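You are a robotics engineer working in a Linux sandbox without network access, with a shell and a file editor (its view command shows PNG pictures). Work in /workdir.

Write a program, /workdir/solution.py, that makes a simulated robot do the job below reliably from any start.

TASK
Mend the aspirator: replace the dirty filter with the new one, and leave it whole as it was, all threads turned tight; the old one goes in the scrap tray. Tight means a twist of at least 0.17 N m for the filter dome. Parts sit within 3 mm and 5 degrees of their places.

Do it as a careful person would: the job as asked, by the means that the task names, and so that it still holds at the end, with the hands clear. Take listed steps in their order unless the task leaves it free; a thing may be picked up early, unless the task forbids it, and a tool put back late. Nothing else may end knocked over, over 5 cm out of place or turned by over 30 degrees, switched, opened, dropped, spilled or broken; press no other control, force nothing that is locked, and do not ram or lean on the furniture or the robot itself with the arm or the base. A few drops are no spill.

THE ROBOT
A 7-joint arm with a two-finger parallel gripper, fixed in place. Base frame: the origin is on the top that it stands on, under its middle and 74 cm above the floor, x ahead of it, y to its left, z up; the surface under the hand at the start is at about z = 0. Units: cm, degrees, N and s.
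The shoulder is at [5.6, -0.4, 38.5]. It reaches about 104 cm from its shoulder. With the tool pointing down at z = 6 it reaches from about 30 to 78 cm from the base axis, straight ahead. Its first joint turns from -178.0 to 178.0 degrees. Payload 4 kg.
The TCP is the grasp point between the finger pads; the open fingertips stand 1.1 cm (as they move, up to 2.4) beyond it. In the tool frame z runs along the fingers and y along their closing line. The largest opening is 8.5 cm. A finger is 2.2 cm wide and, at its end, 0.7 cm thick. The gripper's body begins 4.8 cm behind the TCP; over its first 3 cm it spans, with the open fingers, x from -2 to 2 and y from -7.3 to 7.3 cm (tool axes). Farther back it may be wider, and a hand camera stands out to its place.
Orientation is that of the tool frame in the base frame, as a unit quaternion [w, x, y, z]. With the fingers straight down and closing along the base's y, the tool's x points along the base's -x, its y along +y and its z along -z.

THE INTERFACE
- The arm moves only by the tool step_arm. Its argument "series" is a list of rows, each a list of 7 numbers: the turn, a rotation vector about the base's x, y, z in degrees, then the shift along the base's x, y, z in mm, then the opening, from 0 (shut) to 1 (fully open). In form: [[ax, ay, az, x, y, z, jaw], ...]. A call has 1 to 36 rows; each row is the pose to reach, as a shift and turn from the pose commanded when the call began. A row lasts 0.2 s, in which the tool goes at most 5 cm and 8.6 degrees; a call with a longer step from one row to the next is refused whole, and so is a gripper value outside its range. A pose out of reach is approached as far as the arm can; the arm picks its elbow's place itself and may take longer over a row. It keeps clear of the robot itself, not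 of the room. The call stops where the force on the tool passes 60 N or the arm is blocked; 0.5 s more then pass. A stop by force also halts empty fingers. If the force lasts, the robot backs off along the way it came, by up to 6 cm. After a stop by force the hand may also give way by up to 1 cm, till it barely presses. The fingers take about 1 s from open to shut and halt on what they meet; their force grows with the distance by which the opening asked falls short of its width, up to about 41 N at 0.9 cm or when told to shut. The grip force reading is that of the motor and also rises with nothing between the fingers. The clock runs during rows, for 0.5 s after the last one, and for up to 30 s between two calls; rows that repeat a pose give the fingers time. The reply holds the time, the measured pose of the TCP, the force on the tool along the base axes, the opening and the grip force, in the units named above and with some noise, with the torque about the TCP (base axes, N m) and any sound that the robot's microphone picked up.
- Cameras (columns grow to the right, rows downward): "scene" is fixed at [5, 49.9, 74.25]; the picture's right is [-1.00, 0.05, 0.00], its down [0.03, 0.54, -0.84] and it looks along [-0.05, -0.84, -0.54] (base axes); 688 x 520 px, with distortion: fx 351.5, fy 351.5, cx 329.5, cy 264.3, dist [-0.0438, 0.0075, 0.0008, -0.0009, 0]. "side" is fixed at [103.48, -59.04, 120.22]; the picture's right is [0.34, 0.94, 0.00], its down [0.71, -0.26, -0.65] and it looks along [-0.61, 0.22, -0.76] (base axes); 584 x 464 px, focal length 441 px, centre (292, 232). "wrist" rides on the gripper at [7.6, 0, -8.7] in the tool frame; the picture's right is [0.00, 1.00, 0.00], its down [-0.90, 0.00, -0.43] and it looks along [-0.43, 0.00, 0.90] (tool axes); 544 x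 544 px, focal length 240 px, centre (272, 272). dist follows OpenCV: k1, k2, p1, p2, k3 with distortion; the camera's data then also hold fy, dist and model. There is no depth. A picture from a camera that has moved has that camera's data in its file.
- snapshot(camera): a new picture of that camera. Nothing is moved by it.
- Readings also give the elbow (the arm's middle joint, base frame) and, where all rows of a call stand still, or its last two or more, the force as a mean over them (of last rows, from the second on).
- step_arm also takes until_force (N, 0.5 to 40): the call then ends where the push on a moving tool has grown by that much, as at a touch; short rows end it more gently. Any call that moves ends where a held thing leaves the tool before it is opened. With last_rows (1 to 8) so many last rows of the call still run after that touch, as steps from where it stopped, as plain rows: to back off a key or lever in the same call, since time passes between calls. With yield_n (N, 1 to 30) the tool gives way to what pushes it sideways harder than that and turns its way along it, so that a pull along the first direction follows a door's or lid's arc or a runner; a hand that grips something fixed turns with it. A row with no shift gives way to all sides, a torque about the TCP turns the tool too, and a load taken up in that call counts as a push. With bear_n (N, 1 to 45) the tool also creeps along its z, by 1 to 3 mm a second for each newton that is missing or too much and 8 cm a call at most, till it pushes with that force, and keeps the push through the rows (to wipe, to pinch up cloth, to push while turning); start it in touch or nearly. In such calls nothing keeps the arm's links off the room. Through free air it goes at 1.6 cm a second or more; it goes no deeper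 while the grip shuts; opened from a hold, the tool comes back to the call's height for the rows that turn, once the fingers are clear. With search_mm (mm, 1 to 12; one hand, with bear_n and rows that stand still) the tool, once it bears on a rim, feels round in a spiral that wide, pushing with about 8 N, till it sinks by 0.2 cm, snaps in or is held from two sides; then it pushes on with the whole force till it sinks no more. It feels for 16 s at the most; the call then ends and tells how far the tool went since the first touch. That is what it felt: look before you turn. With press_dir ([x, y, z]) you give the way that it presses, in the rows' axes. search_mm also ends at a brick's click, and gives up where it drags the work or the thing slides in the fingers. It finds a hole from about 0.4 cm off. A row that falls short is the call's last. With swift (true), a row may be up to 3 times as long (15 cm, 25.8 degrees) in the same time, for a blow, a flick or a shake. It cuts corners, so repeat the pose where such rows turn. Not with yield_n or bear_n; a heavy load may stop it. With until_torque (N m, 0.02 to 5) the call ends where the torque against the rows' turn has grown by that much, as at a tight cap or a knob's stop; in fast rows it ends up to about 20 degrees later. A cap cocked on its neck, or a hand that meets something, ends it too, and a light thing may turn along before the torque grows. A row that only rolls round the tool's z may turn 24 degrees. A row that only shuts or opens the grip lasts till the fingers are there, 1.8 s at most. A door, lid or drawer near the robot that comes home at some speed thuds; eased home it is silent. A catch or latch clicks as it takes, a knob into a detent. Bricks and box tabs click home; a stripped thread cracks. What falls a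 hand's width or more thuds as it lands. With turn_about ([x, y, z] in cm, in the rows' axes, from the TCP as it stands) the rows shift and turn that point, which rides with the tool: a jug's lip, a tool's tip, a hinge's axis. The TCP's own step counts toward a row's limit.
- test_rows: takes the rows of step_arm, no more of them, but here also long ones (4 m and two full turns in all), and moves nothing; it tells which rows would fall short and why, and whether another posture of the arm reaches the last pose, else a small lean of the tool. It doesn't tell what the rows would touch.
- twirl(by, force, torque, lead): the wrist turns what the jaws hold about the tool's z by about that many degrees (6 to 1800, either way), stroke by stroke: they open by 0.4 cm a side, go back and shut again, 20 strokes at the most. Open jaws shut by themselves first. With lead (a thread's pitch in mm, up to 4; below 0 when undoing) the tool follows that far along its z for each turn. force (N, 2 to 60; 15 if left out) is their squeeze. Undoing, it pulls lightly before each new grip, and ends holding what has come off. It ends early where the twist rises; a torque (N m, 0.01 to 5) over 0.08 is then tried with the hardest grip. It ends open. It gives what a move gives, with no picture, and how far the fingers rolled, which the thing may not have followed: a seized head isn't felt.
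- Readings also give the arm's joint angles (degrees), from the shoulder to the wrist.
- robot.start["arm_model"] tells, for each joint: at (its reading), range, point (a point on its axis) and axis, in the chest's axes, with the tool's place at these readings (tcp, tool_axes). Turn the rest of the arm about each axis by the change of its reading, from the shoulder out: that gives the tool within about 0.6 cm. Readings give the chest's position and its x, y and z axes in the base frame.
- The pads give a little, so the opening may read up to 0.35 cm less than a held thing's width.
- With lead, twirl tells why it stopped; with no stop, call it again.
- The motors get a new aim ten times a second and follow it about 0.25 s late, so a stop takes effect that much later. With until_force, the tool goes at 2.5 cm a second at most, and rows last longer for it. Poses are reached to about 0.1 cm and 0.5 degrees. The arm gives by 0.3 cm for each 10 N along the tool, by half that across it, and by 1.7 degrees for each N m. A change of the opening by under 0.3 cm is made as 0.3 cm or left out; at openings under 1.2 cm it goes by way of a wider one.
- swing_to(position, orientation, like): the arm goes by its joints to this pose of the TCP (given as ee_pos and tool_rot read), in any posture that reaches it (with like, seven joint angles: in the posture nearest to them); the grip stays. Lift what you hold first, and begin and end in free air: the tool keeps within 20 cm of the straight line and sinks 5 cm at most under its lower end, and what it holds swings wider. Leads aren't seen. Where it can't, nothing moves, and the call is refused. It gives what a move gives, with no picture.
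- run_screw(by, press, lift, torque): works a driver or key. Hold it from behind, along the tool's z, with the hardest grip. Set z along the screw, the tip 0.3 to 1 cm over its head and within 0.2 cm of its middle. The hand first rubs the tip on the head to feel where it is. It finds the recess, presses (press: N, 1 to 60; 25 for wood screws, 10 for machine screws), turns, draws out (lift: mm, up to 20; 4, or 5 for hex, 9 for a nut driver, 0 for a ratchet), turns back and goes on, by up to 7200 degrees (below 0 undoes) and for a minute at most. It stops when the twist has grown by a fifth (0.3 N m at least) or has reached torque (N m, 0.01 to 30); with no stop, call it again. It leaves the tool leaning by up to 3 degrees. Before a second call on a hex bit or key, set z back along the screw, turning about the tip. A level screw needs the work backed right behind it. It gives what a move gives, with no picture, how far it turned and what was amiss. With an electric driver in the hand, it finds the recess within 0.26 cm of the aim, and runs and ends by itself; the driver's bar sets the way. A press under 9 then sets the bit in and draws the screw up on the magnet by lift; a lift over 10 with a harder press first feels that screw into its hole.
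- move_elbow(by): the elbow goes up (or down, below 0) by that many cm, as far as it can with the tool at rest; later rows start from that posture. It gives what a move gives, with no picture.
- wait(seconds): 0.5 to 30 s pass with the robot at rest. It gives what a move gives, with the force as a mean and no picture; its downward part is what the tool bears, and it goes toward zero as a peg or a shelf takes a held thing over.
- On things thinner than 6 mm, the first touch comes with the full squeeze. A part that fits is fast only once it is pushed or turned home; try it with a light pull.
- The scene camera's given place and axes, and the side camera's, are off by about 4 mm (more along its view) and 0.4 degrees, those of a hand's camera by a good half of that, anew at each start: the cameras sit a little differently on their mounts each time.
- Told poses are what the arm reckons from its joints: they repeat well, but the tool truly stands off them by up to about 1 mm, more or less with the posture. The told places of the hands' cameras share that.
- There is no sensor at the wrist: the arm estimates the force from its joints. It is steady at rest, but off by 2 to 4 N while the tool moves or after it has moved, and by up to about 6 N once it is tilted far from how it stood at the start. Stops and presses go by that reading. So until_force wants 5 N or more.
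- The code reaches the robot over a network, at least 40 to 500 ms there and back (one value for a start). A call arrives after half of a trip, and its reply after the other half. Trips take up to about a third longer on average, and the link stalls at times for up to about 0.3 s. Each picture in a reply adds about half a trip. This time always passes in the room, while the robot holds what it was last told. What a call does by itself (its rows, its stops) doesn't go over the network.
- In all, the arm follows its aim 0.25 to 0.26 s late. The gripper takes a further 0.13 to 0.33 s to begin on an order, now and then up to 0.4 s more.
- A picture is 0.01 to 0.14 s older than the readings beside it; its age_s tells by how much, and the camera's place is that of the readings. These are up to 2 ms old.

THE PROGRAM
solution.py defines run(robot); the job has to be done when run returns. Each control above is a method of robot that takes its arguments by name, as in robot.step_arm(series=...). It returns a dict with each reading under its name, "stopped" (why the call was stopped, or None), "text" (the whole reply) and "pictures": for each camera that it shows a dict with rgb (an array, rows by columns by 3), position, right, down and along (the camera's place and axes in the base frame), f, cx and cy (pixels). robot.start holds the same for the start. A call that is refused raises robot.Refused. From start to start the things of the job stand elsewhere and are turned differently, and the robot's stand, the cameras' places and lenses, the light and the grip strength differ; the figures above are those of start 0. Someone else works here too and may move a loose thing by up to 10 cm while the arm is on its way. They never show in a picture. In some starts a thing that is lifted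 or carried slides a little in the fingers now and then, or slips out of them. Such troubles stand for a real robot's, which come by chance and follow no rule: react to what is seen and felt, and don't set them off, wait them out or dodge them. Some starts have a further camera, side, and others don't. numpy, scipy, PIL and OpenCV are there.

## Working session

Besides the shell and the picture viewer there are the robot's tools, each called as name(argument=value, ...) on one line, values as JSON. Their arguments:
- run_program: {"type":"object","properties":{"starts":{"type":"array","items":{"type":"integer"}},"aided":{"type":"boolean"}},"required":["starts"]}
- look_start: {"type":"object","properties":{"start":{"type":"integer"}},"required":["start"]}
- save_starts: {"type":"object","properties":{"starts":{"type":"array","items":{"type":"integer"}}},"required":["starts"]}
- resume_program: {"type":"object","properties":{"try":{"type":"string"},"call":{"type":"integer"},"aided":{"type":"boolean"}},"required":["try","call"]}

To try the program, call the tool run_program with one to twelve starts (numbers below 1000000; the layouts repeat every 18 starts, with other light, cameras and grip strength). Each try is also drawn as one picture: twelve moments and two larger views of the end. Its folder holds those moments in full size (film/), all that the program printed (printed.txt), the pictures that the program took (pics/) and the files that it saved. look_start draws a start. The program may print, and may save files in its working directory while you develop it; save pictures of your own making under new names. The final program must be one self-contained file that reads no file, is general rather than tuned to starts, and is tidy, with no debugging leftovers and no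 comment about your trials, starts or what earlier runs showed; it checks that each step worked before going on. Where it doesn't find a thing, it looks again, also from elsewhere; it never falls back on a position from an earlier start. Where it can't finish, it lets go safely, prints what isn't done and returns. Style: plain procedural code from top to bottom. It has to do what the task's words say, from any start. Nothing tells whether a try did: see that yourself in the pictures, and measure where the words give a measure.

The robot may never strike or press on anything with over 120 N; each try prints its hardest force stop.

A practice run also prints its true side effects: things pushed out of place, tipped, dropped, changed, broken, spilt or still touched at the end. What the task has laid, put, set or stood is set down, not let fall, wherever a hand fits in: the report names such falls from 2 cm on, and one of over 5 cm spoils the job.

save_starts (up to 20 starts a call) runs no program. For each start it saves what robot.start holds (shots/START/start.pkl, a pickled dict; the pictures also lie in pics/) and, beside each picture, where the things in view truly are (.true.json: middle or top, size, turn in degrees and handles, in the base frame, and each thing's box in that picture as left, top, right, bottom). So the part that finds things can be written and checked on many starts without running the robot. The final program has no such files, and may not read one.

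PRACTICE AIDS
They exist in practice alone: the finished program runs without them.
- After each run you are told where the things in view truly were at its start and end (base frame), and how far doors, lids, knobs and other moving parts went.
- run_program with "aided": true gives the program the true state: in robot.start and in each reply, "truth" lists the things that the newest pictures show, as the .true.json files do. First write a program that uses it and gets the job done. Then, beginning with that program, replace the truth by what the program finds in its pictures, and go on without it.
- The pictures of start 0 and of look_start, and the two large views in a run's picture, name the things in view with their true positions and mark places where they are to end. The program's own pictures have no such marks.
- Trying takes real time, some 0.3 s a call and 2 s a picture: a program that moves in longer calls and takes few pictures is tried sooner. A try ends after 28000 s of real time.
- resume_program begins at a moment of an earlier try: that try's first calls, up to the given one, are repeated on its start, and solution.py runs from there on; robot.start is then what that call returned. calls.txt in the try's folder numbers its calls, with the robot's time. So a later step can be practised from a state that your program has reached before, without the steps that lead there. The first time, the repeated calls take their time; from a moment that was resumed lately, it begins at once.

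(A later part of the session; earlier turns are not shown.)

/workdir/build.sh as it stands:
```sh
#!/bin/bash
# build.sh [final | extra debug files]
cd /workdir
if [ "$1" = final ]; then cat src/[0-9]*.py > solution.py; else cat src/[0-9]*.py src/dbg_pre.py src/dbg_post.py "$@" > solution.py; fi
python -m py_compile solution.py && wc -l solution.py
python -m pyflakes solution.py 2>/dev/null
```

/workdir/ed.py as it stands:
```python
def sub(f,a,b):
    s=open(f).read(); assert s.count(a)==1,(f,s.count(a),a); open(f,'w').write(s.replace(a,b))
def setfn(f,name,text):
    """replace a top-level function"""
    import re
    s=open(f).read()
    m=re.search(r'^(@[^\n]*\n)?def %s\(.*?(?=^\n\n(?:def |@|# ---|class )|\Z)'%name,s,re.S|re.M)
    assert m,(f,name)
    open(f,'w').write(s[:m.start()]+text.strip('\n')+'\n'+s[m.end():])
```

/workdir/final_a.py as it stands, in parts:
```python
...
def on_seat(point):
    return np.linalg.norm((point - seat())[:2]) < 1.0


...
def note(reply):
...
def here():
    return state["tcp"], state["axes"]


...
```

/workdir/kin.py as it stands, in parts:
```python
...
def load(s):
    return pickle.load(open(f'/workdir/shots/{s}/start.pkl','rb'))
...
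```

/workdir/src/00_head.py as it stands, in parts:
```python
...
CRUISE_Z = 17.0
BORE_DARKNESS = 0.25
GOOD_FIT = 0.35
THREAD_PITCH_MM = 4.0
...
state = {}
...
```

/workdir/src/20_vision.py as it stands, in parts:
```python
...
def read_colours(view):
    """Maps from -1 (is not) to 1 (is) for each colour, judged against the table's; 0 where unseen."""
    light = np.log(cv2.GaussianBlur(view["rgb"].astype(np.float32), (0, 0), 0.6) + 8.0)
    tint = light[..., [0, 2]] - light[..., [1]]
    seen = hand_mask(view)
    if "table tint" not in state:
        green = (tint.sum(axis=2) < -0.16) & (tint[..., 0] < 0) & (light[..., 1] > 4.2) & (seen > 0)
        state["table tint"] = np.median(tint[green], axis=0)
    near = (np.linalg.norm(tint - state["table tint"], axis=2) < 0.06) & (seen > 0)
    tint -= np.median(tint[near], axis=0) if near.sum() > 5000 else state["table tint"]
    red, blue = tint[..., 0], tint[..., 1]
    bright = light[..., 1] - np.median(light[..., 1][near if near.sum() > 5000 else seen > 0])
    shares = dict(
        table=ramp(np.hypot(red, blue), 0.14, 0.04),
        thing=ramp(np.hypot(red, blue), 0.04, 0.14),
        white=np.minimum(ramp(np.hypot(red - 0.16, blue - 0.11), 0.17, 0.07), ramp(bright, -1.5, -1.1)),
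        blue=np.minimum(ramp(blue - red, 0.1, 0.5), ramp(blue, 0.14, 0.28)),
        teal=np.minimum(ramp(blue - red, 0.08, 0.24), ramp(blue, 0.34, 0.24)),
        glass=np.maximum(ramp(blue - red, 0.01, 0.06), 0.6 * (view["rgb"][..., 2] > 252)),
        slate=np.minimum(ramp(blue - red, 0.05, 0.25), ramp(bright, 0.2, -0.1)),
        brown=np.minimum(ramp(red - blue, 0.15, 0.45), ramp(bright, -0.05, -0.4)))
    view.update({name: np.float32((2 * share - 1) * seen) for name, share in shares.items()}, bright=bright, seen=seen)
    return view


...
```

resume_program(try="022_start118", call=116, aided=true)

```text
start 118: the program ran to its end; ended at 360 s after 1 calls; force stops 0; side effects: peel dome is still touched; picture: runs/024_start118/film.png
truly, at the start (base frame, cm): aspirator middle [32.9, 48.6, 4.2], turned 93.0 degrees; new filter middle [30.5, 25.3, 2.3], turned 44.0 degrees; filter dome middle [32.0, 53.4, 9.1], turned 93.0 degrees; dirty filter middle [32.0, 53.4, 9.1], turned 93.0 degrees; scrap tray top [28.3, 70.9, 0.4], turned 66.0 degrees; filter board middle [28.9, 30.1, 0.5], turned 66.0 degrees
truly, at the end (base frame, cm): aspirator middle [32.9, 48.6, 4.2], turned 94.0 degrees; new filter middle [31.9, 53.4, 9.1], turned -126.0 degrees; filter dome middle [31.9, 53.4, 9.9], turned -82.0 degrees; dirty filter middle [28.5, 71.2, 2.5], turned 104.0 degrees; scrap tray top [28.3, 70.9, 0.4], turned 66.0 degrees; scrap tray middle [28.3, 70.9, 1.4], turned 66.0 degrees; filter leaflet middle [7.2, 57.8, 13.3], turned 89.0 degrees; filter board middle [28.9, 30.1, 0.5], turned 66.0 degrees
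time: 359.1 | ee_pos: [31.88, 53.29, 10.98] | tool_rot: [0.0, 0.833, 0.553, 0.019] | force: [3.7, 8.9, 5.1] | mean force: [-0.87, 0.87, 7.62] | moment: [0.14, 0.28, 0.08] | grip_width: 5.2 | grasp_force: 37.6 | joint angles: [59.7, 55.7, -9.4, 75.6, 12.1, 47.8, -5.7] | joints allow a turn about the tool's z of: [210.0, -210.0] | the tool went since the first touch: [-0.14, -0.02, -0.06]
[('aspirator', 94.0, [32.9, 48.6, 4.2]), ('filter dome', -82.0, [31.9, 53.4, 9.9])]
```

resume_program(try="022_start108", call=96, aided=true)

```text
start 108: the program ran to its end; ended at 337 s after 20 calls; force stops 0; side effects: none; picture: runs/025_start108/film.png
truly, at the start (base frame, cm): aspirator middle [59.4, -15.1, 4.2], turned 141.0 degrees; new filter middle [70.0, -31.7, 2.3], turned -154.0 degrees; filter dome middle [55.3, -12.6, 9.1], turned 141.0 degrees; dirty filter middle [55.3, -12.6, 9.1], turned 141.0 degrees; scrap tray top [41.4, -1.1, 0.4], turned 115.0 degrees; filter leaflet middle [32.7, -22.1, 13.3], turned 140.0 degrees; scrap tray middle [41.4, -1.1, 1.4], turned 115.0 degrees
truly, at the end (base frame, cm): aspirator middle [59.3, -15.1, 4.2], turned 142.0 degrees; new filter middle [55.2, -12.5, 9.1], turned 166.0 degrees; filter dome middle [55.2, -12.5, 9.1], turned -29.0 degrees; dirty filter middle [41.6, -1.1, 2.5], turned 154.0 degrees; scrap tray top [41.4, -1.1, 0.4], turned 115.0 degrees; scrap tray middle [41.4, -1.1, 1.4], turned 115.0 degrees; filter leaflet middle [32.7, -22.1, 13.3], turned 140.0 degrees; filter board middle [73.1, -28.7, 0.5], turned 136.0 degrees
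time: 323.1 | ee_pos: [55.17, -12.48, 10.26] | tool_rot: [0.001, 0.992, -0.129, 0.001] | force: [-0.8, 0.7, 0.3] | mean force: [-0.69, 0.77, 0.41] | moment: [-0.04, -0.05, -0.13] | grip_width: 7.01 | grasp_force: 0.1 | joint angles: [-13.5, 48.7, 1.4, 94.0, -1.5, 37.2, 0.8] | joints allow a turn about the tool's z of: [220.0, -220.0]
[('aspirator', 142.0, [59.3, -15.1, 4.2]), ('filter dome', -36.0, [55.2, -12.5, 9.1])]
gripped [-0.03, -0.03, -0.13] [-0.9, 0.7, 1.0] [('aspirator', 142.0, [59.3, -15.1, 4.2]), ('filter dome', -36.0, [55.2, -12.5, 9.1])]
0 [-0.03, -0.12, -0.43] 1.2 [('aspirator', 142.0, [59.3, -15.1, 4.2]), ('filter dome', -36.0, [55.2, -12.5, 9.1])]
1 [-0.08, -0.01, -0.44] 2.1 [('aspirator', 142.0, [59.3, -15.1, 4.2]), ('filter dome', -35.0, [55.2, -12.5, 9.1])]
2 [-0.01, -0.01, -0.53] 2.6 [('aspirator', 142.0, [59.3, -15.1, 4.2]), ('filter dome', -34.0, [55.2, -12.5, 9.1])]
3 [-0.11, -0.17, -0.53] 3.5 [('aspirator', 142.0, [59.3, -15.1, 4.2]), ('filter dome', -33.0, [55.2, -12.5, 9.1])]
4 [-0.19, -0.13, -0.43] 4.2 [('aspirator', 142.0, [59.3, -15.1, 4.2]), ('filter dome', -32.0, [55.2, -12.5, 9.1])]
5 [-0.23, -0.13, -0.42] 4.9 [('aspirator', 142.0, [59.3, -15.1, 4.2]), ('filter dome', -31.0, [55.2, -12.5, 9.1])]
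6 [-0.17, -0.15, -0.36] 5.6 [('aspirator', 142.0, [59.3, -15.1, 4.2]), ('filter dome', -30.0, [55.2, -12.5, 9.1])]
7 [-0.16, -0.1, -0.55] 6.6 [('aspirator', 142.0, [59.3, -15.1, 4.2]), ('filter dome', -29.0, [55.2, -12.5, 9.1])]
```

```bash
cd /workdir; python - <<'EOF'
import pickle,glob,numpy as np
t=np.array([pickle.load(open(sorted(glob.glob(r+'/snap_*.pkl'))[3],'rb'))['state']['table tint'] for r in glob.glob('runs/019*')+glob.glob('runs/021*')])
print(t.mean(0),t.std(0),t.min(0),t.max(0))
EOF
cat > src/dbg_drop2.py <<'EOF'

import sys as _sys, os as _os
_send = send
_rng = np.random.default_rng(int.from_bytes(_os.urandom(4), 'little'))
_drops = {}
def send(poses, **options):
    name = state['held']
    who = _sys._getframe(2).f_code.co_name
    key = (name, who)
    if name and who in ('lift', 'lower_onto_seat') and on_seat(state['tcp']) and len(poses) > 7 and not _drops.get(key) and _rng.random() < 0.85:
        _drops[key] = 1
        k = int(_rng.integers(2, len(poses) - 3))
        tcp, axes = here()
        rows = [[*Rotation.from_matrix(a @ axes.T).as_rotvec(degrees=True), *(10 * (p - tcp)), state['opening'] / 8.5 + (0.3 if i >= k - 2 else 0)] for i, (p, a) in enumerate(poses[:k + 1])]
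        log('  # INJECTED DROP', name, who, k, len(poses))
        state['robot'].step_arm(series=np.round(rows, 4).tolist())
        state['robot'].step_arm(series=[[0, 0, 0, 0, 0, 10 * z, state['opening'] / 8.5 + 0.3] for z in (2, 4, 6, 7)])
        return note(state['robot'].step_arm(series=[[0, 0, 0, 0, 0, 0, state['opening'] / 8.5]] * 3))
    return _send(poses, **options)
EOF
```

```text
[-0.15022941 -0.12699962] [0.03738774 0.02610109] [-0.23485565 -0.16473913] [-0.09351397 -0.06207323]
```

```bash
cd /workdir; ls shots | wc -l; ls shots | tr '\n' ' '; ls shots/$(ls shots | head -1) shots/$(ls shots | head -1)/pics
```

```text
18
0 1 10 11 12 13 14 15 16 17 2 3 4 5 6 7 8 9 shots/0:
pics
start.pkl

shots/0/pics:
000_scene.json
000_scene.png
000_scene.true.json
000_side.json
000_side.png
000_side.true.json
000_wrist.json
000_wrist.png
000_wrist.true.json
```

save_starts(starts=[5000,5001,5002,5003,5004,5005,5006,5007,5008,5009,5010,5011,5012,5013,5014,5015,5016,5017,5018,5019])

```text
shots/5000: start.pkl, pics/000_scene.true.json, pics/000_wrist.true.json, pics/000_side.true.json
shots/5001: start.pkl, pics/000_scene.true.json, pics/000_wrist.true.json, pics/000_side.true.json
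shots/5002: start.pkl, pics/000_scene.true.json, pics/000_wrist.true.json, pics/000_side.true.json
shots/5003: start.pkl, pics/000_scene.true.json, pics/000_wrist.true.json, pics/000_side.true.json
shots/5004: start.pkl, pics/000_scene.true.json, pics/000_wrist.true.json, pics/000_side.true.json
shots/5005: start.pkl, pics/000_scene.true.json, pics/000_wrist.true.json, pics/000_side.true.json
shots/5006: start.pkl, pics/000_scene.true.json, pics/000_wrist.true.json, pics/000_side.true.json
shots/5007: start.pkl, pics/000_scene.true.json, pics/000_wrist.true.json, pics/000_side.true.json
shots/5008: start.pkl, pics/000_scene.true.json, pics/000_wrist.true.json, pics/000_side.true.json
shots/5009: start.pkl, pics/000_scene.true.json, pics/000_wrist.true.json, pics/000_side.true.json
shots/5010: start.pkl, pics/000_scene.true.json, pics/000_wrist.true.json, pics/000_side.true.json
shots/5011: start.pkl, pics/000_scene.true.json, pics/000_wrist.true.json, pics/000_side.true.json
shots/5012: start.pkl, pics/000_scene.true.json, pics/000_wrist.true.json, pics/000_side.true.json
shots/5013: start.pkl, pics/000_scene.true.json, pics/000_wrist.true.json, pics/000_side.true.json
shots/5014: start.pkl, pics/000_scene.true.json, pics/000_wrist.true.json, pics/000_side.true.json
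shots/5015: start.pkl, pics/000_scene.true.json, pics/000_wrist.true.json, pics/000_side.true.json
shots/5016: start.pkl, pics/000_scene.true.json, pics/000_wrist.true.json, pics/000_side.true.json
shots/5017: start.pkl, pics/000_scene.true.json, pics/000_wrist.true.json, pics/000_side.true.json
shots/5018: start.pkl, pics/000_scene.true.json, pics/000_wrist.true.json, pics/000_side.true.json
shots/5019: start.pkl, pics/000_scene.true.json, pics/000_wrist.true.json, pics/000_side.true.json
```

save_starts(starts=[5020,5021,5022,5023,5024,5025,5026,5027,5028,5029,5030,5031,5032,5033,5034,5035,5036,5037,5038,5039])

```text
shots/5020: start.pkl, pics/000_scene.true.json, pics/000_wrist.true.json, pics/000_side.true.json
shots/5021: start.pkl, pics/000_scene.true.json, pics/000_wrist.true.json, pics/000_side.true.json
shots/5022: start.pkl, pics/000_scene.true.json, pics/000_wrist.true.json, pics/000_side.true.json
shots/5023: start.pkl, pics/000_scene.true.json, pics/000_wrist.true.json, pics/000_side.true.json
shots/5024: start.pkl, pics/000_scene.true.json, pics/000_wrist.true.json, pics/000_side.true.json
shots/5025: start.pkl, pics/000_scene.true.json, pics/000_wrist.true.json, pics/000_side.true.json
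shots/5026: start.pkl, pics/000_scene.true.json, pics/000_wrist.true.json, pics/000_side.true.json
shots/5027: start.pkl, pics/000_scene.true.json, pics/000_wrist.true.json, pics/000_side.true.json
shots/5028: start.pkl, pics/000_scene.true.json, pics/000_wrist.true.json, pics/000_side.true.json
shots/5029: start.pkl, pics/000_scene.true.json, pics/000_wrist.true.json, pics/000_side.true.json
shots/5030: start.pkl, pics/000_scene.true.json, pics/000_wrist.true.json, pics/000_side.true.json
shots/5031: start.pkl, pics/000_scene.true.json, pics/000_wrist.true.json, pics/000_side.true.json
shots/5032: start.pkl, pics/000_scene.true.json, pics/000_wrist.true.json, pics/000_side.true.json
shots/5033: start.pkl, pics/000_scene.true.json, pics/000_wrist.true.json, pics/000_side.true.json
shots/5034: start.pkl, pics/000_scene.true.json, pics/000_wrist.true.json, pics/000_side.true.json
shots/5035: start.pkl, pics/000_scene.true.json, pics/000_wrist.true.json, pics/000_side.true.json
shots/5036: start.pkl, pics/000_scene.true.json, pics/000_wrist.true.json, pics/000_side.true.json
shots/5037: start.pkl, pics/000_scene.true.json, pics/000_wrist.true.json, pics/000_side.true.json
shots/5038: start.pkl, pics/000_scene.true.json, pics/000_wrist.true.json, pics/000_side.true.json
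shots/5039: start.pkl, pics/000_scene.true.json, pics/000_wrist.true.json, pics/000_side.true.json
```

```bash
cd /workdir; cat > t27.py <<'EOF'
import numpy as np,glob,cv2,pickle
rows=[];ims=[]
for d in sorted(glob.glob('shots/*'),key=lambda s:int(s[6:])):
    im=cv2.imread(d+'/pics/000_wrist.png')
    if im is None: im=pickle.load(open(d+'/start.pkl','rb'))['pictures']['wrist']['rgb']
    else: im=im[...,::-1]
    light=np.log(cv2.GaussianBlur(im.astype(np.float32),(0,0),0.6)+8); tint=light[...,[0,2]]-light[...,[1]]
    green=(tint.sum(2)<-0.16)&(tint[...,0]<0)&(light[...,1]>4.2)
    est=np.median(tint[green],0); near=np.linalg.norm(tint-est,axis=2)<0.06
    m=np.median(tint[near],0); near=np.linalg.norm(tint-m,axis=2)<0.06; m=np.median(tint[near],0)
    rows.append((int(d[6:]),*est,*m,m.sum(),np.median(light[...,1][near]),green.mean(),near.mean())); ims.append(cv2.resize(im,(150,150),interpolation=cv2.INTER_AREA))
r=np.array(rows); np.set_printoptions(suppress=True,precision=2,linewidth=150)
print(r.min(0));print(r.max(0));print(r.mean(0));print(r.std(0)); print(r[np.argsort(-r[:,5])][:5]); print(r[np.argsort(r[:,6])][:3])
ims=ims[18:]
cv2.imwrite('a.png',np.vstack([np.hstack(ims[i:i+10]) for i in range(0,40,10)])[...,::-1])
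EOF
python t27.py
```

```text
[ 0.   -0.25 -0.23 -0.24 -0.23 -0.38  4.9   0.26  0.22]
[5039.     -0.09   -0.06   -0.09   -0.06   -0.23    5.4     0.53    0.54]
[3464.36   -0.16   -0.13   -0.16   -0.13   -0.29    5.18    0.4     0.38]
[2318.28    0.03    0.03    0.03    0.03    0.03    0.13    0.06    0.07]
[[5018.     -0.09   -0.14   -0.09   -0.14   -0.23    5.31    0.38    0.4 ]
 [5009.     -0.17   -0.07   -0.17   -0.07   -0.24    5.28    0.41    0.38]
 [   7.     -0.11   -0.13   -0.11   -0.13   -0.24    5.28    0.33    0.32]
 [5026.     -0.14   -0.11   -0.14   -0.11   -0.24    5.09    0.38    0.35]
 [5025.     -0.17   -0.08   -0.17   -0.08   -0.25    5.28    0.42    0.44]]
[[   5.     -0.18   -0.14   -0.18   -0.14   -0.32    4.9     0.34    0.31]
 [   8.     -0.16   -0.16   -0.16   -0.16   -0.31    4.93    0.42    0.39]
 [5029.     -0.15   -0.11   -0.15   -0.11   -0.27    4.97    0.5     0.49]]
```

View /workdir/a.png

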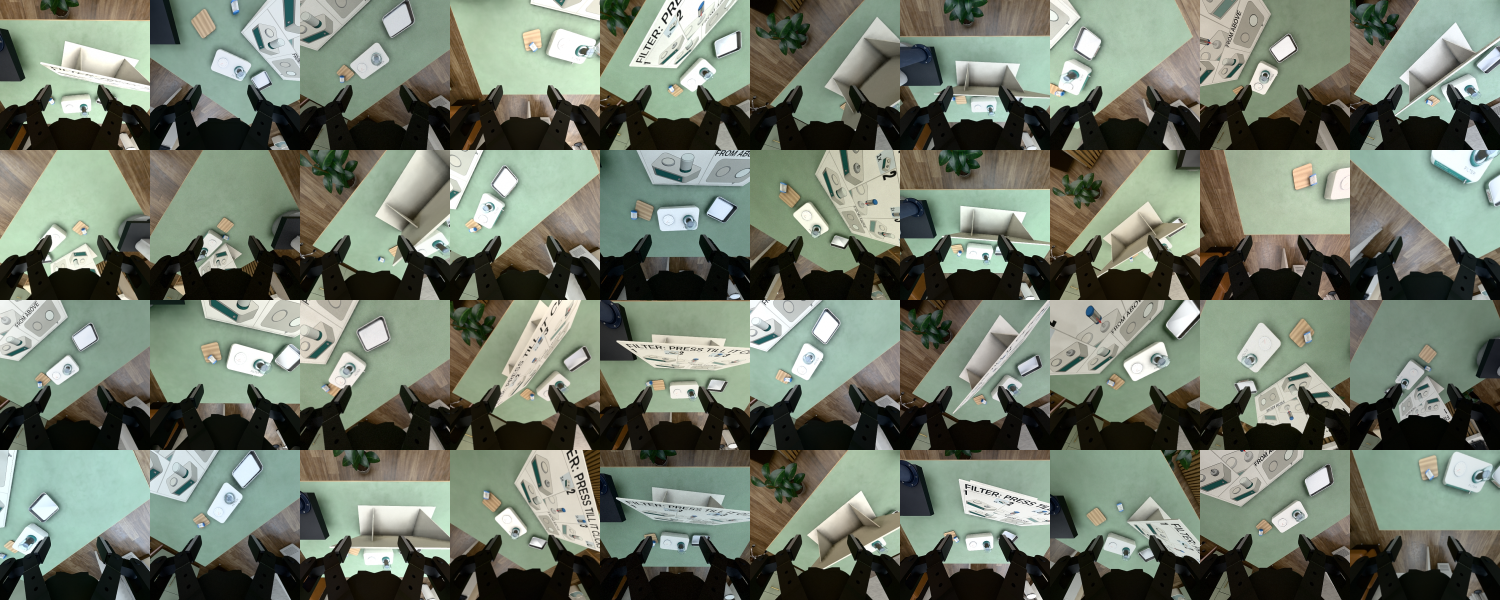

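```bash
cd /workdir; python - <<'EOF'
import pickle,glob,numpy as np
r=[]
for d in glob.glob('shots/*'):
    s=pickle.load(open(d+'/start.pkl','rb')); r.append([*s['ee_pos'],*s['tool_rot'],s['grip_width'],*s['joint angles']])
r=np.array(r); np.set_printoptions(suppress=True,precision=2,linewidth=150); print(r.min(0)); print(r.max(0))
from ed import *
sub('src/20_vision.py','''    if "table tint" not in state:
        green = (tint.sum(axis=2) < -0.16) & (tint[..., 0] < 0) & (light[..., 1] > 4.2) & (seen > 0)
        state["table tint"] = np.median(tint[green], axis=0)
    near = (np.linalg.norm(tint - state["table tint"], axis=2) < 0.06) & (seen > 0)
    tint -= np.median(tint[near], axis=0) if near.sum() > 5000 else state["table tint"]
''','''    green = (tint.sum(axis=2) < -0.16) & (tint[..., 0] < 0) & (light[..., 1] > 4.2) & (seen > 0)
    if green.sum() > 20000:
        state.setdefault("table tint", np.median(tint[green], axis=0))
    table_tint = state.get("table tint", TABLE_TINT)
    near = (np.linalg.norm(tint - table_tint, axis=2) < 0.06) & (seen > 0)
    tint -= np.median(tint[near], axis=0) if near.sum() > 5000 else table_tint
''')
sub('src/00_head.py','BORE_DARKNESS = 0.25\n','TABLE_TINT = (-0.16, -0.13)  # log of red and of blue over green, under white light\nBORE_DARKNESS = 0.25\n')
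EOF
./build.sh
```

```text
[ -23.18  -51.97   26.42   -0.     -0.      1.     -0.      8.5  -126.5    18.5   -68.1    76.    -25.4    52.3  -153.7 ]
[ 54.37  53.43  37.07   0.     0.     1.     0.     8.53  97.9   45.3   53.5  107.8   44.    76.3  151.2 ]
1311 solution.py
```

run_program(starts=[5000,5003,5014,5015,5018,5019,5029,5030,5032,5034], aided=true)

```text
start 5000: the program ran to its end; ended at 371 s after 118 calls; force stops 0; side effects: none; picture: runs/028_start5000/film.png
truly, at the start (base frame, cm): aspirator middle [35.7, 48.6, 4.2], turned 97.0 degrees; new filter middle [33.4, 30.6, 2.3], turned -135.0 degrees; filter dome middle [34.5, 53.3, 9.1], turned 97.0 degrees; dirty filter middle [34.5, 53.3, 9.1], turned 97.0 degrees; scrap tray top [32.4, 70.1, 0.4], turned 64.0 degrees; filter leaflet middle [8.7, 60.7, 13.3], turned 77.0 degrees
truly, at the end (base frame, cm): aspirator middle [35.6, 48.6, 4.2], turned 97.0 degrees; new filter middle [34.4, 53.3, 9.1], turned -127.0 degrees; filter dome middle [34.4, 53.3, 9.1], turned -83.0 degrees; dirty filter middle [32.6, 70.1, 2.5], turned 104.0 degrees; scrap tray top [32.4, 70.1, 0.4], turned 64.0 degrees; filter leaflet middle [8.7, 60.7, 13.3], turned 77.0 degrees; scrap tray middle [32.4, 70.1, 1.4], turned 64.0 degrees; filter board middle [32.2, 26.1, 0.5], turned 107.0 degrees
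The new filter is in, the dome is tight and the dirty filter is in the scrap tray.

start 5003: the program ran to its end; ended at 384 s after 119 calls; force stops 0; side effects: none; picture: runs/028_start5003/film.png
truly, at the start (base frame, cm): aspirator middle [32.3, 46.3, 4.2], turned 76.0 degrees; new filter middle [31.3, 28.2, 2.3], turned -154.0 degrees; filter dome middle [32.9, 51.1, 9.1], turned 76.0 degrees; dirty filter middle [32.9, 51.1, 9.1], turned 76.0 degrees; scrap tray top [31.0, 68.1, 0.4], turned 60.0 degrees; filter board middle [28.3, 27.8, 0.5], turned 103.0 degrees; filter leaflet middle [8.1, 48.6, 13.3], turned 80.0 degrees
truly, at the end (base frame, cm): aspirator middle [32.3, 46.2, 4.2], turned 76.0 degrees; new filter middle [32.9, 51.0, 9.1], turned -108.0 degrees; filter dome middle [32.9, 51.0, 9.1], turned -99.0 degrees; dirty filter middle [31.0, 68.1, 2.5], turned 83.0 degrees; scrap tray top [31.0, 68.1, 0.4], turned 60.0 degrees; filter leaflet middle [8.1, 48.6, 13.3], turned 80.0 degrees; scrap tray middle [31.0, 68.1, 1.4], turned 60.0 degrees; filter board middle [28.3, 27.8, 0.5], turned 103.0 degrees
The new filter is in, the dome is tight and the dirty filter is in the scrap tray.

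start 5014: the program ran to its end; ended at 595 s after 215 calls; force stops 0; side effects: none; picture: runs/028_start5014/film.png
truly, at the start (base frame, cm): aspirator middle [32.8, 48.6, 4.2], turned 93.0 degrees; new filter middle [30.5, 25.3, 2.3], turned 44.0 degrees; filter dome middle [32.0, 53.4, 9.1], turned 93.0 degrees; dirty filter middle [32.0, 53.4, 9.1], turned 93.0 degrees; scrap tray top [28.2, 70.9, 0.4], turned 66.0 degrees; filter leaflet middle [7.2, 57.8, 13.3], turned 89.0 degrees; filter board middle [28.9, 30.1, 0.5], turned 66.0 degrees; scrap tray middle [28.2, 70.9, 1.4], turned 66.0 degrees
truly, at the end (base frame, cm): aspirator middle [32.8, 48.6, 4.2], turned 92.0 degrees; new filter middle [32.0, 53.4, 9.1], turned -106.0 degrees; filter dome middle [32.0, 53.4, 9.1], turned 148.0 degrees; dirty filter middle [28.4, 71.4, 2.5], turned 104.0 degrees; scrap tray top [28.2, 70.9, 0.4], turned 66.0 degrees; filter leaflet middle [7.2, 57.8, 13.3], turned 89.0 degrees; scrap tray middle [28.2, 70.9, 1.4], turned 66.0 degrees; filter board middle [28.9, 30.1, 0.5], turned 66.0 degrees
The new filter is in, the dome is tight and the dirty filter is in the scrap tray.

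start 5015: the program ran to its end; ended at 383 s after 117 calls; force stops 0; side effects: none; picture: runs/028_start5015/film.png
truly, at the start (base frame, cm): aspirator middle [56.6, 9.7, 4.2], turned 35.0 degrees; new filter middle [38.5, -3.2, 2.3], turned 155.0 degrees; filter dome middle [60.2, 13.0, 9.1], turned 35.0 degrees; dirty filter middle [60.2, 13.0, 9.1], turned 35.0 degrees; scrap tray top [73.9, 29.3, 0.4], turned 70.0 degrees; filter leaflet middle [44.0, 32.9, 13.3], turned 35.0 degrees; filter board middle [42.8, -1.8, 0.5], turned 44.0 degrees; scrap tray middle [73.9, 29.3, 1.4], turned 70.0 degrees
truly, at the end (base frame, cm): aspirator middle [56.6, 9.7, 4.2], turned 33.0 degrees; new filter middle [60.2, 12.9, 9.1], turned -168.0 degrees; filter dome middle [60.2, 12.9, 9.1], turned -170.0 degrees; dirty filter middle [74.4, 29.5, 2.5], turned 47.0 degrees; scrap tray top [73.9, 29.3, 0.4], turned 70.0 degrees; filter leaflet middle [44.0, 32.9, 13.3], turned 35.0 degrees; scrap tray middle [73.9, 29.3, 1.4], turned 70.0 degrees; filter board middle [42.8, -1.8, 0.5], turned 44.0 degrees
The new filter is in, the dome is tight and the dirty filter is in the scrap tray.

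start 5018: the program ran to its end; ended at 491 s after 155 calls; force stops 0; side effects: none; picture: runs/028_start5018/film.png
truly, at the start (base frame, cm): aspirator middle [35.7, 48.6, 4.2], turned 97.0 degrees; new filter middle [33.5, 30.5, 2.3], turned -135.0 degrees; filter dome middle [34.6, 53.3, 9.1], turned 97.0 degrees; dirty filter middle [34.6, 53.3, 9.1], turned 97.0 degrees; scrap tray top [32.4, 70.1, 0.4], turned 64.0 degrees; filter board middle [32.2, 26.1, 0.5], turned 107.0 degrees
truly, at the end (base frame, cm): aspirator middle [35.6, 48.4, 4.2], turned 96.0 degrees; new filter middle [34.5, 53.2, 9.1], turned -117.0 degrees; filter dome middle [34.5, 53.2, 9.1], turned -90.0 degrees; dirty filter middle [32.6, 70.2, 2.5], turned 104.0 degrees; scrap tray top [32.4, 70.1, 0.4], turned 64.0 degrees; filter leaflet middle [8.7, 60.7, 13.3], turned 77.0 degrees; scrap tray middle [32.4, 70.1, 1.4], turned 64.0 degrees; filter board middle [32.2, 26.1, 0.5], turned 107.0 degrees
The new filter is in, the dome is tight and the dirty filter is in the scrap tray.

start 5019: the program ran to its end; ended at 378 s after 120 calls; force stops 0; side effects: none; picture: runs/028_start5019/film.png
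truly, at the start (base frame, cm): aspirator middle [23.8, 44.9, 4.2], turned 67.0 degrees; new filter middle [-2.6, 46.3, 1.4], turned 108.0 degrees; filter dome middle [25.2, 49.5, 9.1], turned 67.0 degrees; dirty filter middle [25.2, 49.5, 9.1], turned 67.0 degrees; scrap tray top [34.3, 66.2, 0.4], turned 37.0 degrees; scrap tray middle [34.3, 66.2, 1.4], turned 37.0 degrees
truly, at the end (base frame, cm): aspirator middle [23.8, 44.9, 4.2], turned 67.0 degrees; new filter middle [25.2, 49.5, 9.1], turned 126.0 degrees; filter dome middle [25.2, 49.5, 9.1], turned -109.0 degrees; dirty filter middle [34.4, 66.2, 2.5], turned 65.0 degrees; scrap tray top [34.3, 66.2, 0.4], turned 37.0 degrees; filter leaflet middle [12.9, 72.1, 13.3], turned 49.0 degrees; scrap tray middle [34.3, 66.2, 1.4], turned 37.0 degrees; filter board middle [3.5, 31.5, 0.5], turned 32.0 degrees
The new filter is in, the dome is tight and the dirty filter is in the scrap tray.

start 5029: the program ran to its end; ended at 420 s after 128 calls; force stops 0; side effects: none; picture: runs/028_start5029/film.png
truly, at the start (base frame, cm): aspirator middle [13.3, -57.0, 4.2], turned -39.0 degrees; new filter middle [9.1, -44.0, 1.4], turned -28.0 degrees; filter dome middle [17.4, -59.6, 9.1], turned -39.0 degrees; dirty filter middle [17.4, -59.6, 9.1], turned -39.0 degrees; scrap tray top [30.5, -71.8, 0.4], turned -62.0 degrees; filter board middle [-0.4, -44.2, 0.5], turned -38.0 degrees
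truly, at the end (base frame, cm): aspirator middle [13.4, -56.9, 4.2], turned -38.0 degrees; new filter middle [17.6, -59.4, 9.1], turned -62.0 degrees; filter dome middle [17.6, -59.4, 9.1], turned 115.0 degrees; dirty filter middle [30.5, -72.2, 2.5], turned -32.0 degrees; scrap tray top [30.5, -71.8, 0.4], turned -62.0 degrees; filter leaflet middle [37.4, -50.4, 13.3], turned -40.0 degrees; scrap tray middle [30.5, -71.8, 1.4], turned -62.0 degrees; filter board middle [-0.4, -44.2, 0.5], turned -38.0 degrees
The new filter is in, the dome is tight and the dirty filter is in the scrap tray.

start 5030: the program ran to its end; ended at 360 s after 118 calls; force stops 0; side effects: none; picture: runs/028_start5030/film.png
truly, at the start (base frame, cm): aspirator middle [61.5, -8.8, 4.2], turned 136.0 degrees; new filter middle [76.8, -36.1, 1.4], turned 149.0 degrees; filter dome middle [57.6, -5.9, 9.1], turned 136.0 degrees; dirty filter middle [57.6, -5.9, 9.1], turned 136.0 degrees; scrap tray top [41.8, 2.3, 0.4], turned 129.0 degrees; scrap tray middle [41.8, 2.3, 1.4], turned 129.0 degrees; filter leaflet middle [30.2, -21.8, 13.3], turned 149.0 degrees
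truly, at the end (base frame, cm): aspirator middle [61.3, -8.8, 4.2], turned 137.0 degrees; new filter middle [57.3, -6.0, 9.1], turned -176.0 degrees; filter dome middle [57.3, -6.0, 9.1], turned -43.0 degrees; dirty filter middle [42.0, 2.3, 2.5], turned 146.0 degrees; scrap tray top [41.8, 2.3, 0.4], turned 129.0 degrees; scrap tray middle [41.8, 2.3, 1.4], turned 129.0 degrees; filter board middle [68.7, -25.4, 0.5], turned 126.0 degrees; filter leaflet middle [30.2, -21.8, 13.3], turned 149.0 degrees
The new filter is in, the dome is tight and the dirty filter is in the scrap tray.

start 5032: the program ran to its end; ended at 382 s after 118 calls; force stops 0; side effects: none; picture: runs/028_start5032/film.png
truly, at the start (base frame, cm): aspirator middle [32.9, 48.6, 4.2], turned 93.0 degrees; new filter middle [30.5, 25.3, 2.3], turned 44.0 degrees; filter dome middle [32.0, 53.4, 9.1], turned 93.0 degrees; dirty filter middle [32.0, 53.4, 9.1], turned 93.0 degrees; scrap tray top [28.3, 70.9, 0.4], turned 66.0 degrees; filter leaflet middle [7.2, 57.8, 13.3], turned 89.0 degrees; filter board middle [28.9, 30.1, 0.5], turned 66.0 degrees
truly, at the end (base frame, cm): aspirator middle [32.9, 48.6, 4.2], turned 91.0 degrees; new filter middle [32.2, 53.4, 9.1], turned -108.0 degrees; filter dome middle [32.2, 53.4, 9.1], turned -90.0 degrees; dirty filter middle [28.5, 71.0, 2.5], turned 104.0 degrees; scrap tray top [28.3, 70.9, 0.4], turned 66.0 degrees; filter leaflet middle [7.2, 57.8, 13.3], turned 89.0 degrees; scrap tray middle [28.3, 70.9, 1.4], turned 66.0 degrees; filter board middle [28.9, 30.1, 0.5], turned 66.0 degrees
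The new filter is in, the dome is tight and the dirty filter is in the scrap tray.

start 5034: the program ran to its end; ended at 385 s after 125 calls; force stops 0; side effects: none; picture: runs/028_start5034/film.png
truly, at the start (base frame, cm): aspirator middle [31.3, 49.0, 4.2], turned 82.0 degrees; new filter middle [33.5, 32.8, 2.3], turned -98.0 degrees; filter dome middle [31.4, 53.9, 9.1], turned 82.0 degrees; dirty filter middle [31.4, 53.9, 9.1], turned 82.0 degrees; scrap tray top [30.7, 68.9, 0.4], turned 88.0 degrees; filter leaflet middle [6.7, 56.8, 13.3], turned 84.0 degrees
truly, at the end (base frame, cm): aspirator middle [31.1, 49.0, 4.2], turned 83.0 degrees; new filter middle [31.1, 53.9, 9.1], turned -104.0 degrees; filter dome middle [31.1, 53.9, 9.1], turned -94.0 degrees; dirty filter middle [31.0, 69.2, 2.5], turned 87.0 degrees; scrap tray top [30.7, 68.9, 0.4], turned 88.0 degrees; filter leaflet middle [6.7, 56.8, 13.3], turned 84.0 degrees; scrap tray middle [30.7, 68.9, 1.4], turned 88.0 degrees; filter board middle [30.2, 31.1, 0.5], turned 101.0 degrees
The new filter is in, the dome is tight and the dirty filter is in the scrap tray.
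```

```bash
cd /workdir; python ev.py runs/028_start* | cut -c1-700; python - <<'EOF'
import re,glob,collections,numpy as np
d=collections.defaultdict(list)
for f in glob.glob('runs/028*/log.txt'):
    s=f[14:18]
    for l in open(f):
        m=re.match(r'  # fit_part (\w+) (\w+ \w+) .*, (-?[\d.]+)\)',l)
        if m: d[m.group(1),m.group(2)].append((float(m.group(3)),s))
        m=re.match(r'  # (spot_\w+|fit_outline) .*, (-?[\d.]+)\)',l)
        if m: d[m.group(1),''].append((float(m.group(2)),s))
        m=re.match(r'  # (bore_darkness) .*-> (-?[\d.]+)',l)
        if m: d[m.group(1),''].append((round(abs(float(m.group(2))-0.25),2),s))
for k,v in sorted(d.items()): print(k,len(v),' '.join('%.2f@%s'%x for x in sorted(v)[:9]))
EOF
```

```text
028_start5000 insp tw-731 slide[-0.3, 0.0, 0.4] t10.97 snap@32 t10.9 tw692 row3 top14.81
028_start5003 insp tw-731 t10.9 snap@32 t10.74 tw692 row3 top14.79
028_start5014 insp tw-731 t10.93 snap@32 screw_dome_on ! Lost filter dome insp park_dome ! Lost filter dome screw_dome_on ! Lost filter dome insp park_dome ! Lost filter dome screw_dome_on ! Lost filter dome insp park_dome ! Lost filter dome screw_dome_on ! Lost filter dome insp park_dome ! Lost filter dome screw_dome_on ! Lost filter dome insp screw_dome_on ! Lost filter dome insp t10.85 tw692 row4 top14.83
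028_start5015 insp tw-741 t10.98 snap@32 t10.94 tw742 row3 top14.83
028_start5018 insp #42 thud in put_aside ready_new_filter ! Lost new filter insp tw-731 fit_new_filter ! Lost new filter insp t11.17 snap@45 t10.9 tw692 row3 top14.88
028_start5019 insp tw-740 t10.99 snap@32 t10.94 tw702 row3 top14.83
028_start5029 insp tw-731 fit_new_filter ! Lost new filter insp t11.02 snap@20 t10.88 tw743 row3 top14.82
028_start5030 insp tw-741 t10.93 snap@32 t10.9 tw702 row3 top14.81
028_start5032 insp tw-731 t11.62 #88 search([-0.13, 0.1, 0.0] z11.0) snap@32 t10.99 tw692 row3 top14.86
028_start5034 insp tw-731 t11.5 #89 search([0.03, -0.24, 0.04] z11.54) t11.52 #95 search([-0.02, -0.24, 0.04] z11.53) snap@32 t10.77 tw692 row3 top14.81
('bore_darkness', '') 46 0.00@5018 0.00@5029 0.21@5030 0.23@5015 0.23@5018 0.23@5034 0.23@5034 0.24@5000 0.24@5000
('check_hold', 'filter dome') 10 0.51@5029 0.53@5014 0.54@5018 0.55@5034 0.60@5003 0.62@5019 0.62@5032 0.66@5000 0.70@5015
('check_hold', 'new filter') 10 0.68@5030 0.74@5003 0.75@5000 0.75@5034 0.77@5015 0.77@5019 0.77@5032 0.78@5029 0.79@5018
('fit_new_filter', 'new filter') 10 0.72@5019 0.75@5003 0.75@5018 0.76@5030 0.76@5032 0.77@5000 0.77@5015 0.77@5029 0.78@5014
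('fit_outline', '') 100 0.37@5034 0.49@5034 0.50@5015 0.51@5034 0.52@5019 0.53@5003 0.53@5003 0.54@5032 0.54@5034
('hover', 'dirty filter') 10 0.52@5019 0.53@5018 0.54@5030 0.59@5034 0.60@5029 0.61@5014 0.62@5003 0.63@5032 0.64@5000
('hover', 'filter dome') 19 0.65@5014 0.68@5003 0.70@5032 0.76@5000 0.76@5015 0.78@5014 0.79@5014 0.81@5018 0.82@5030
('hover', 'new filter') 43 0.00@5029 0.62@5018 0.71@5030 0.72@5015 0.73@5030 0.75@5003 0.75@5018 0.75@5029 0.75@5029
('inspect', 'filter dome') 6 0.56@5014 0.57@5014 0.57@5014 0.58@5014 0.58@5014 0.91@5014
('inspect', 'new filter') 13 0.75@5018 0.78@5029 0.82@5015 0.83@5000 0.83@5003 0.83@5018 0.83@5029 0.84@5018 0.84@5034
('scrap_dirty_filter', 'dirty filter') 10 0.72@5019 0.76@5003 0.80@5018 0.80@5032 0.81@5000 0.82@5015 0.85@5029 0.86@5034 0.89@5014
('spot_housing', '') 20 0.69@5019 0.70@5030 0.73@5029 0.75@5018 0.86@5034 0.94@5003 0.94@5015 0.96@5014 0.96@5015
('spot_leaflet', '') 10 0.82@5030 0.89@5019 0.90@5018 0.91@5000 0.91@5003 0.93@5014 0.93@5015 0.93@5032 0.93@5034
('spot_tray', '') 25 0.59@5015 0.62@5015 0.64@5015 0.67@5015 0.74@5015 0.83@5015 0.97@5034 0.97@5034 0.98@5015
```

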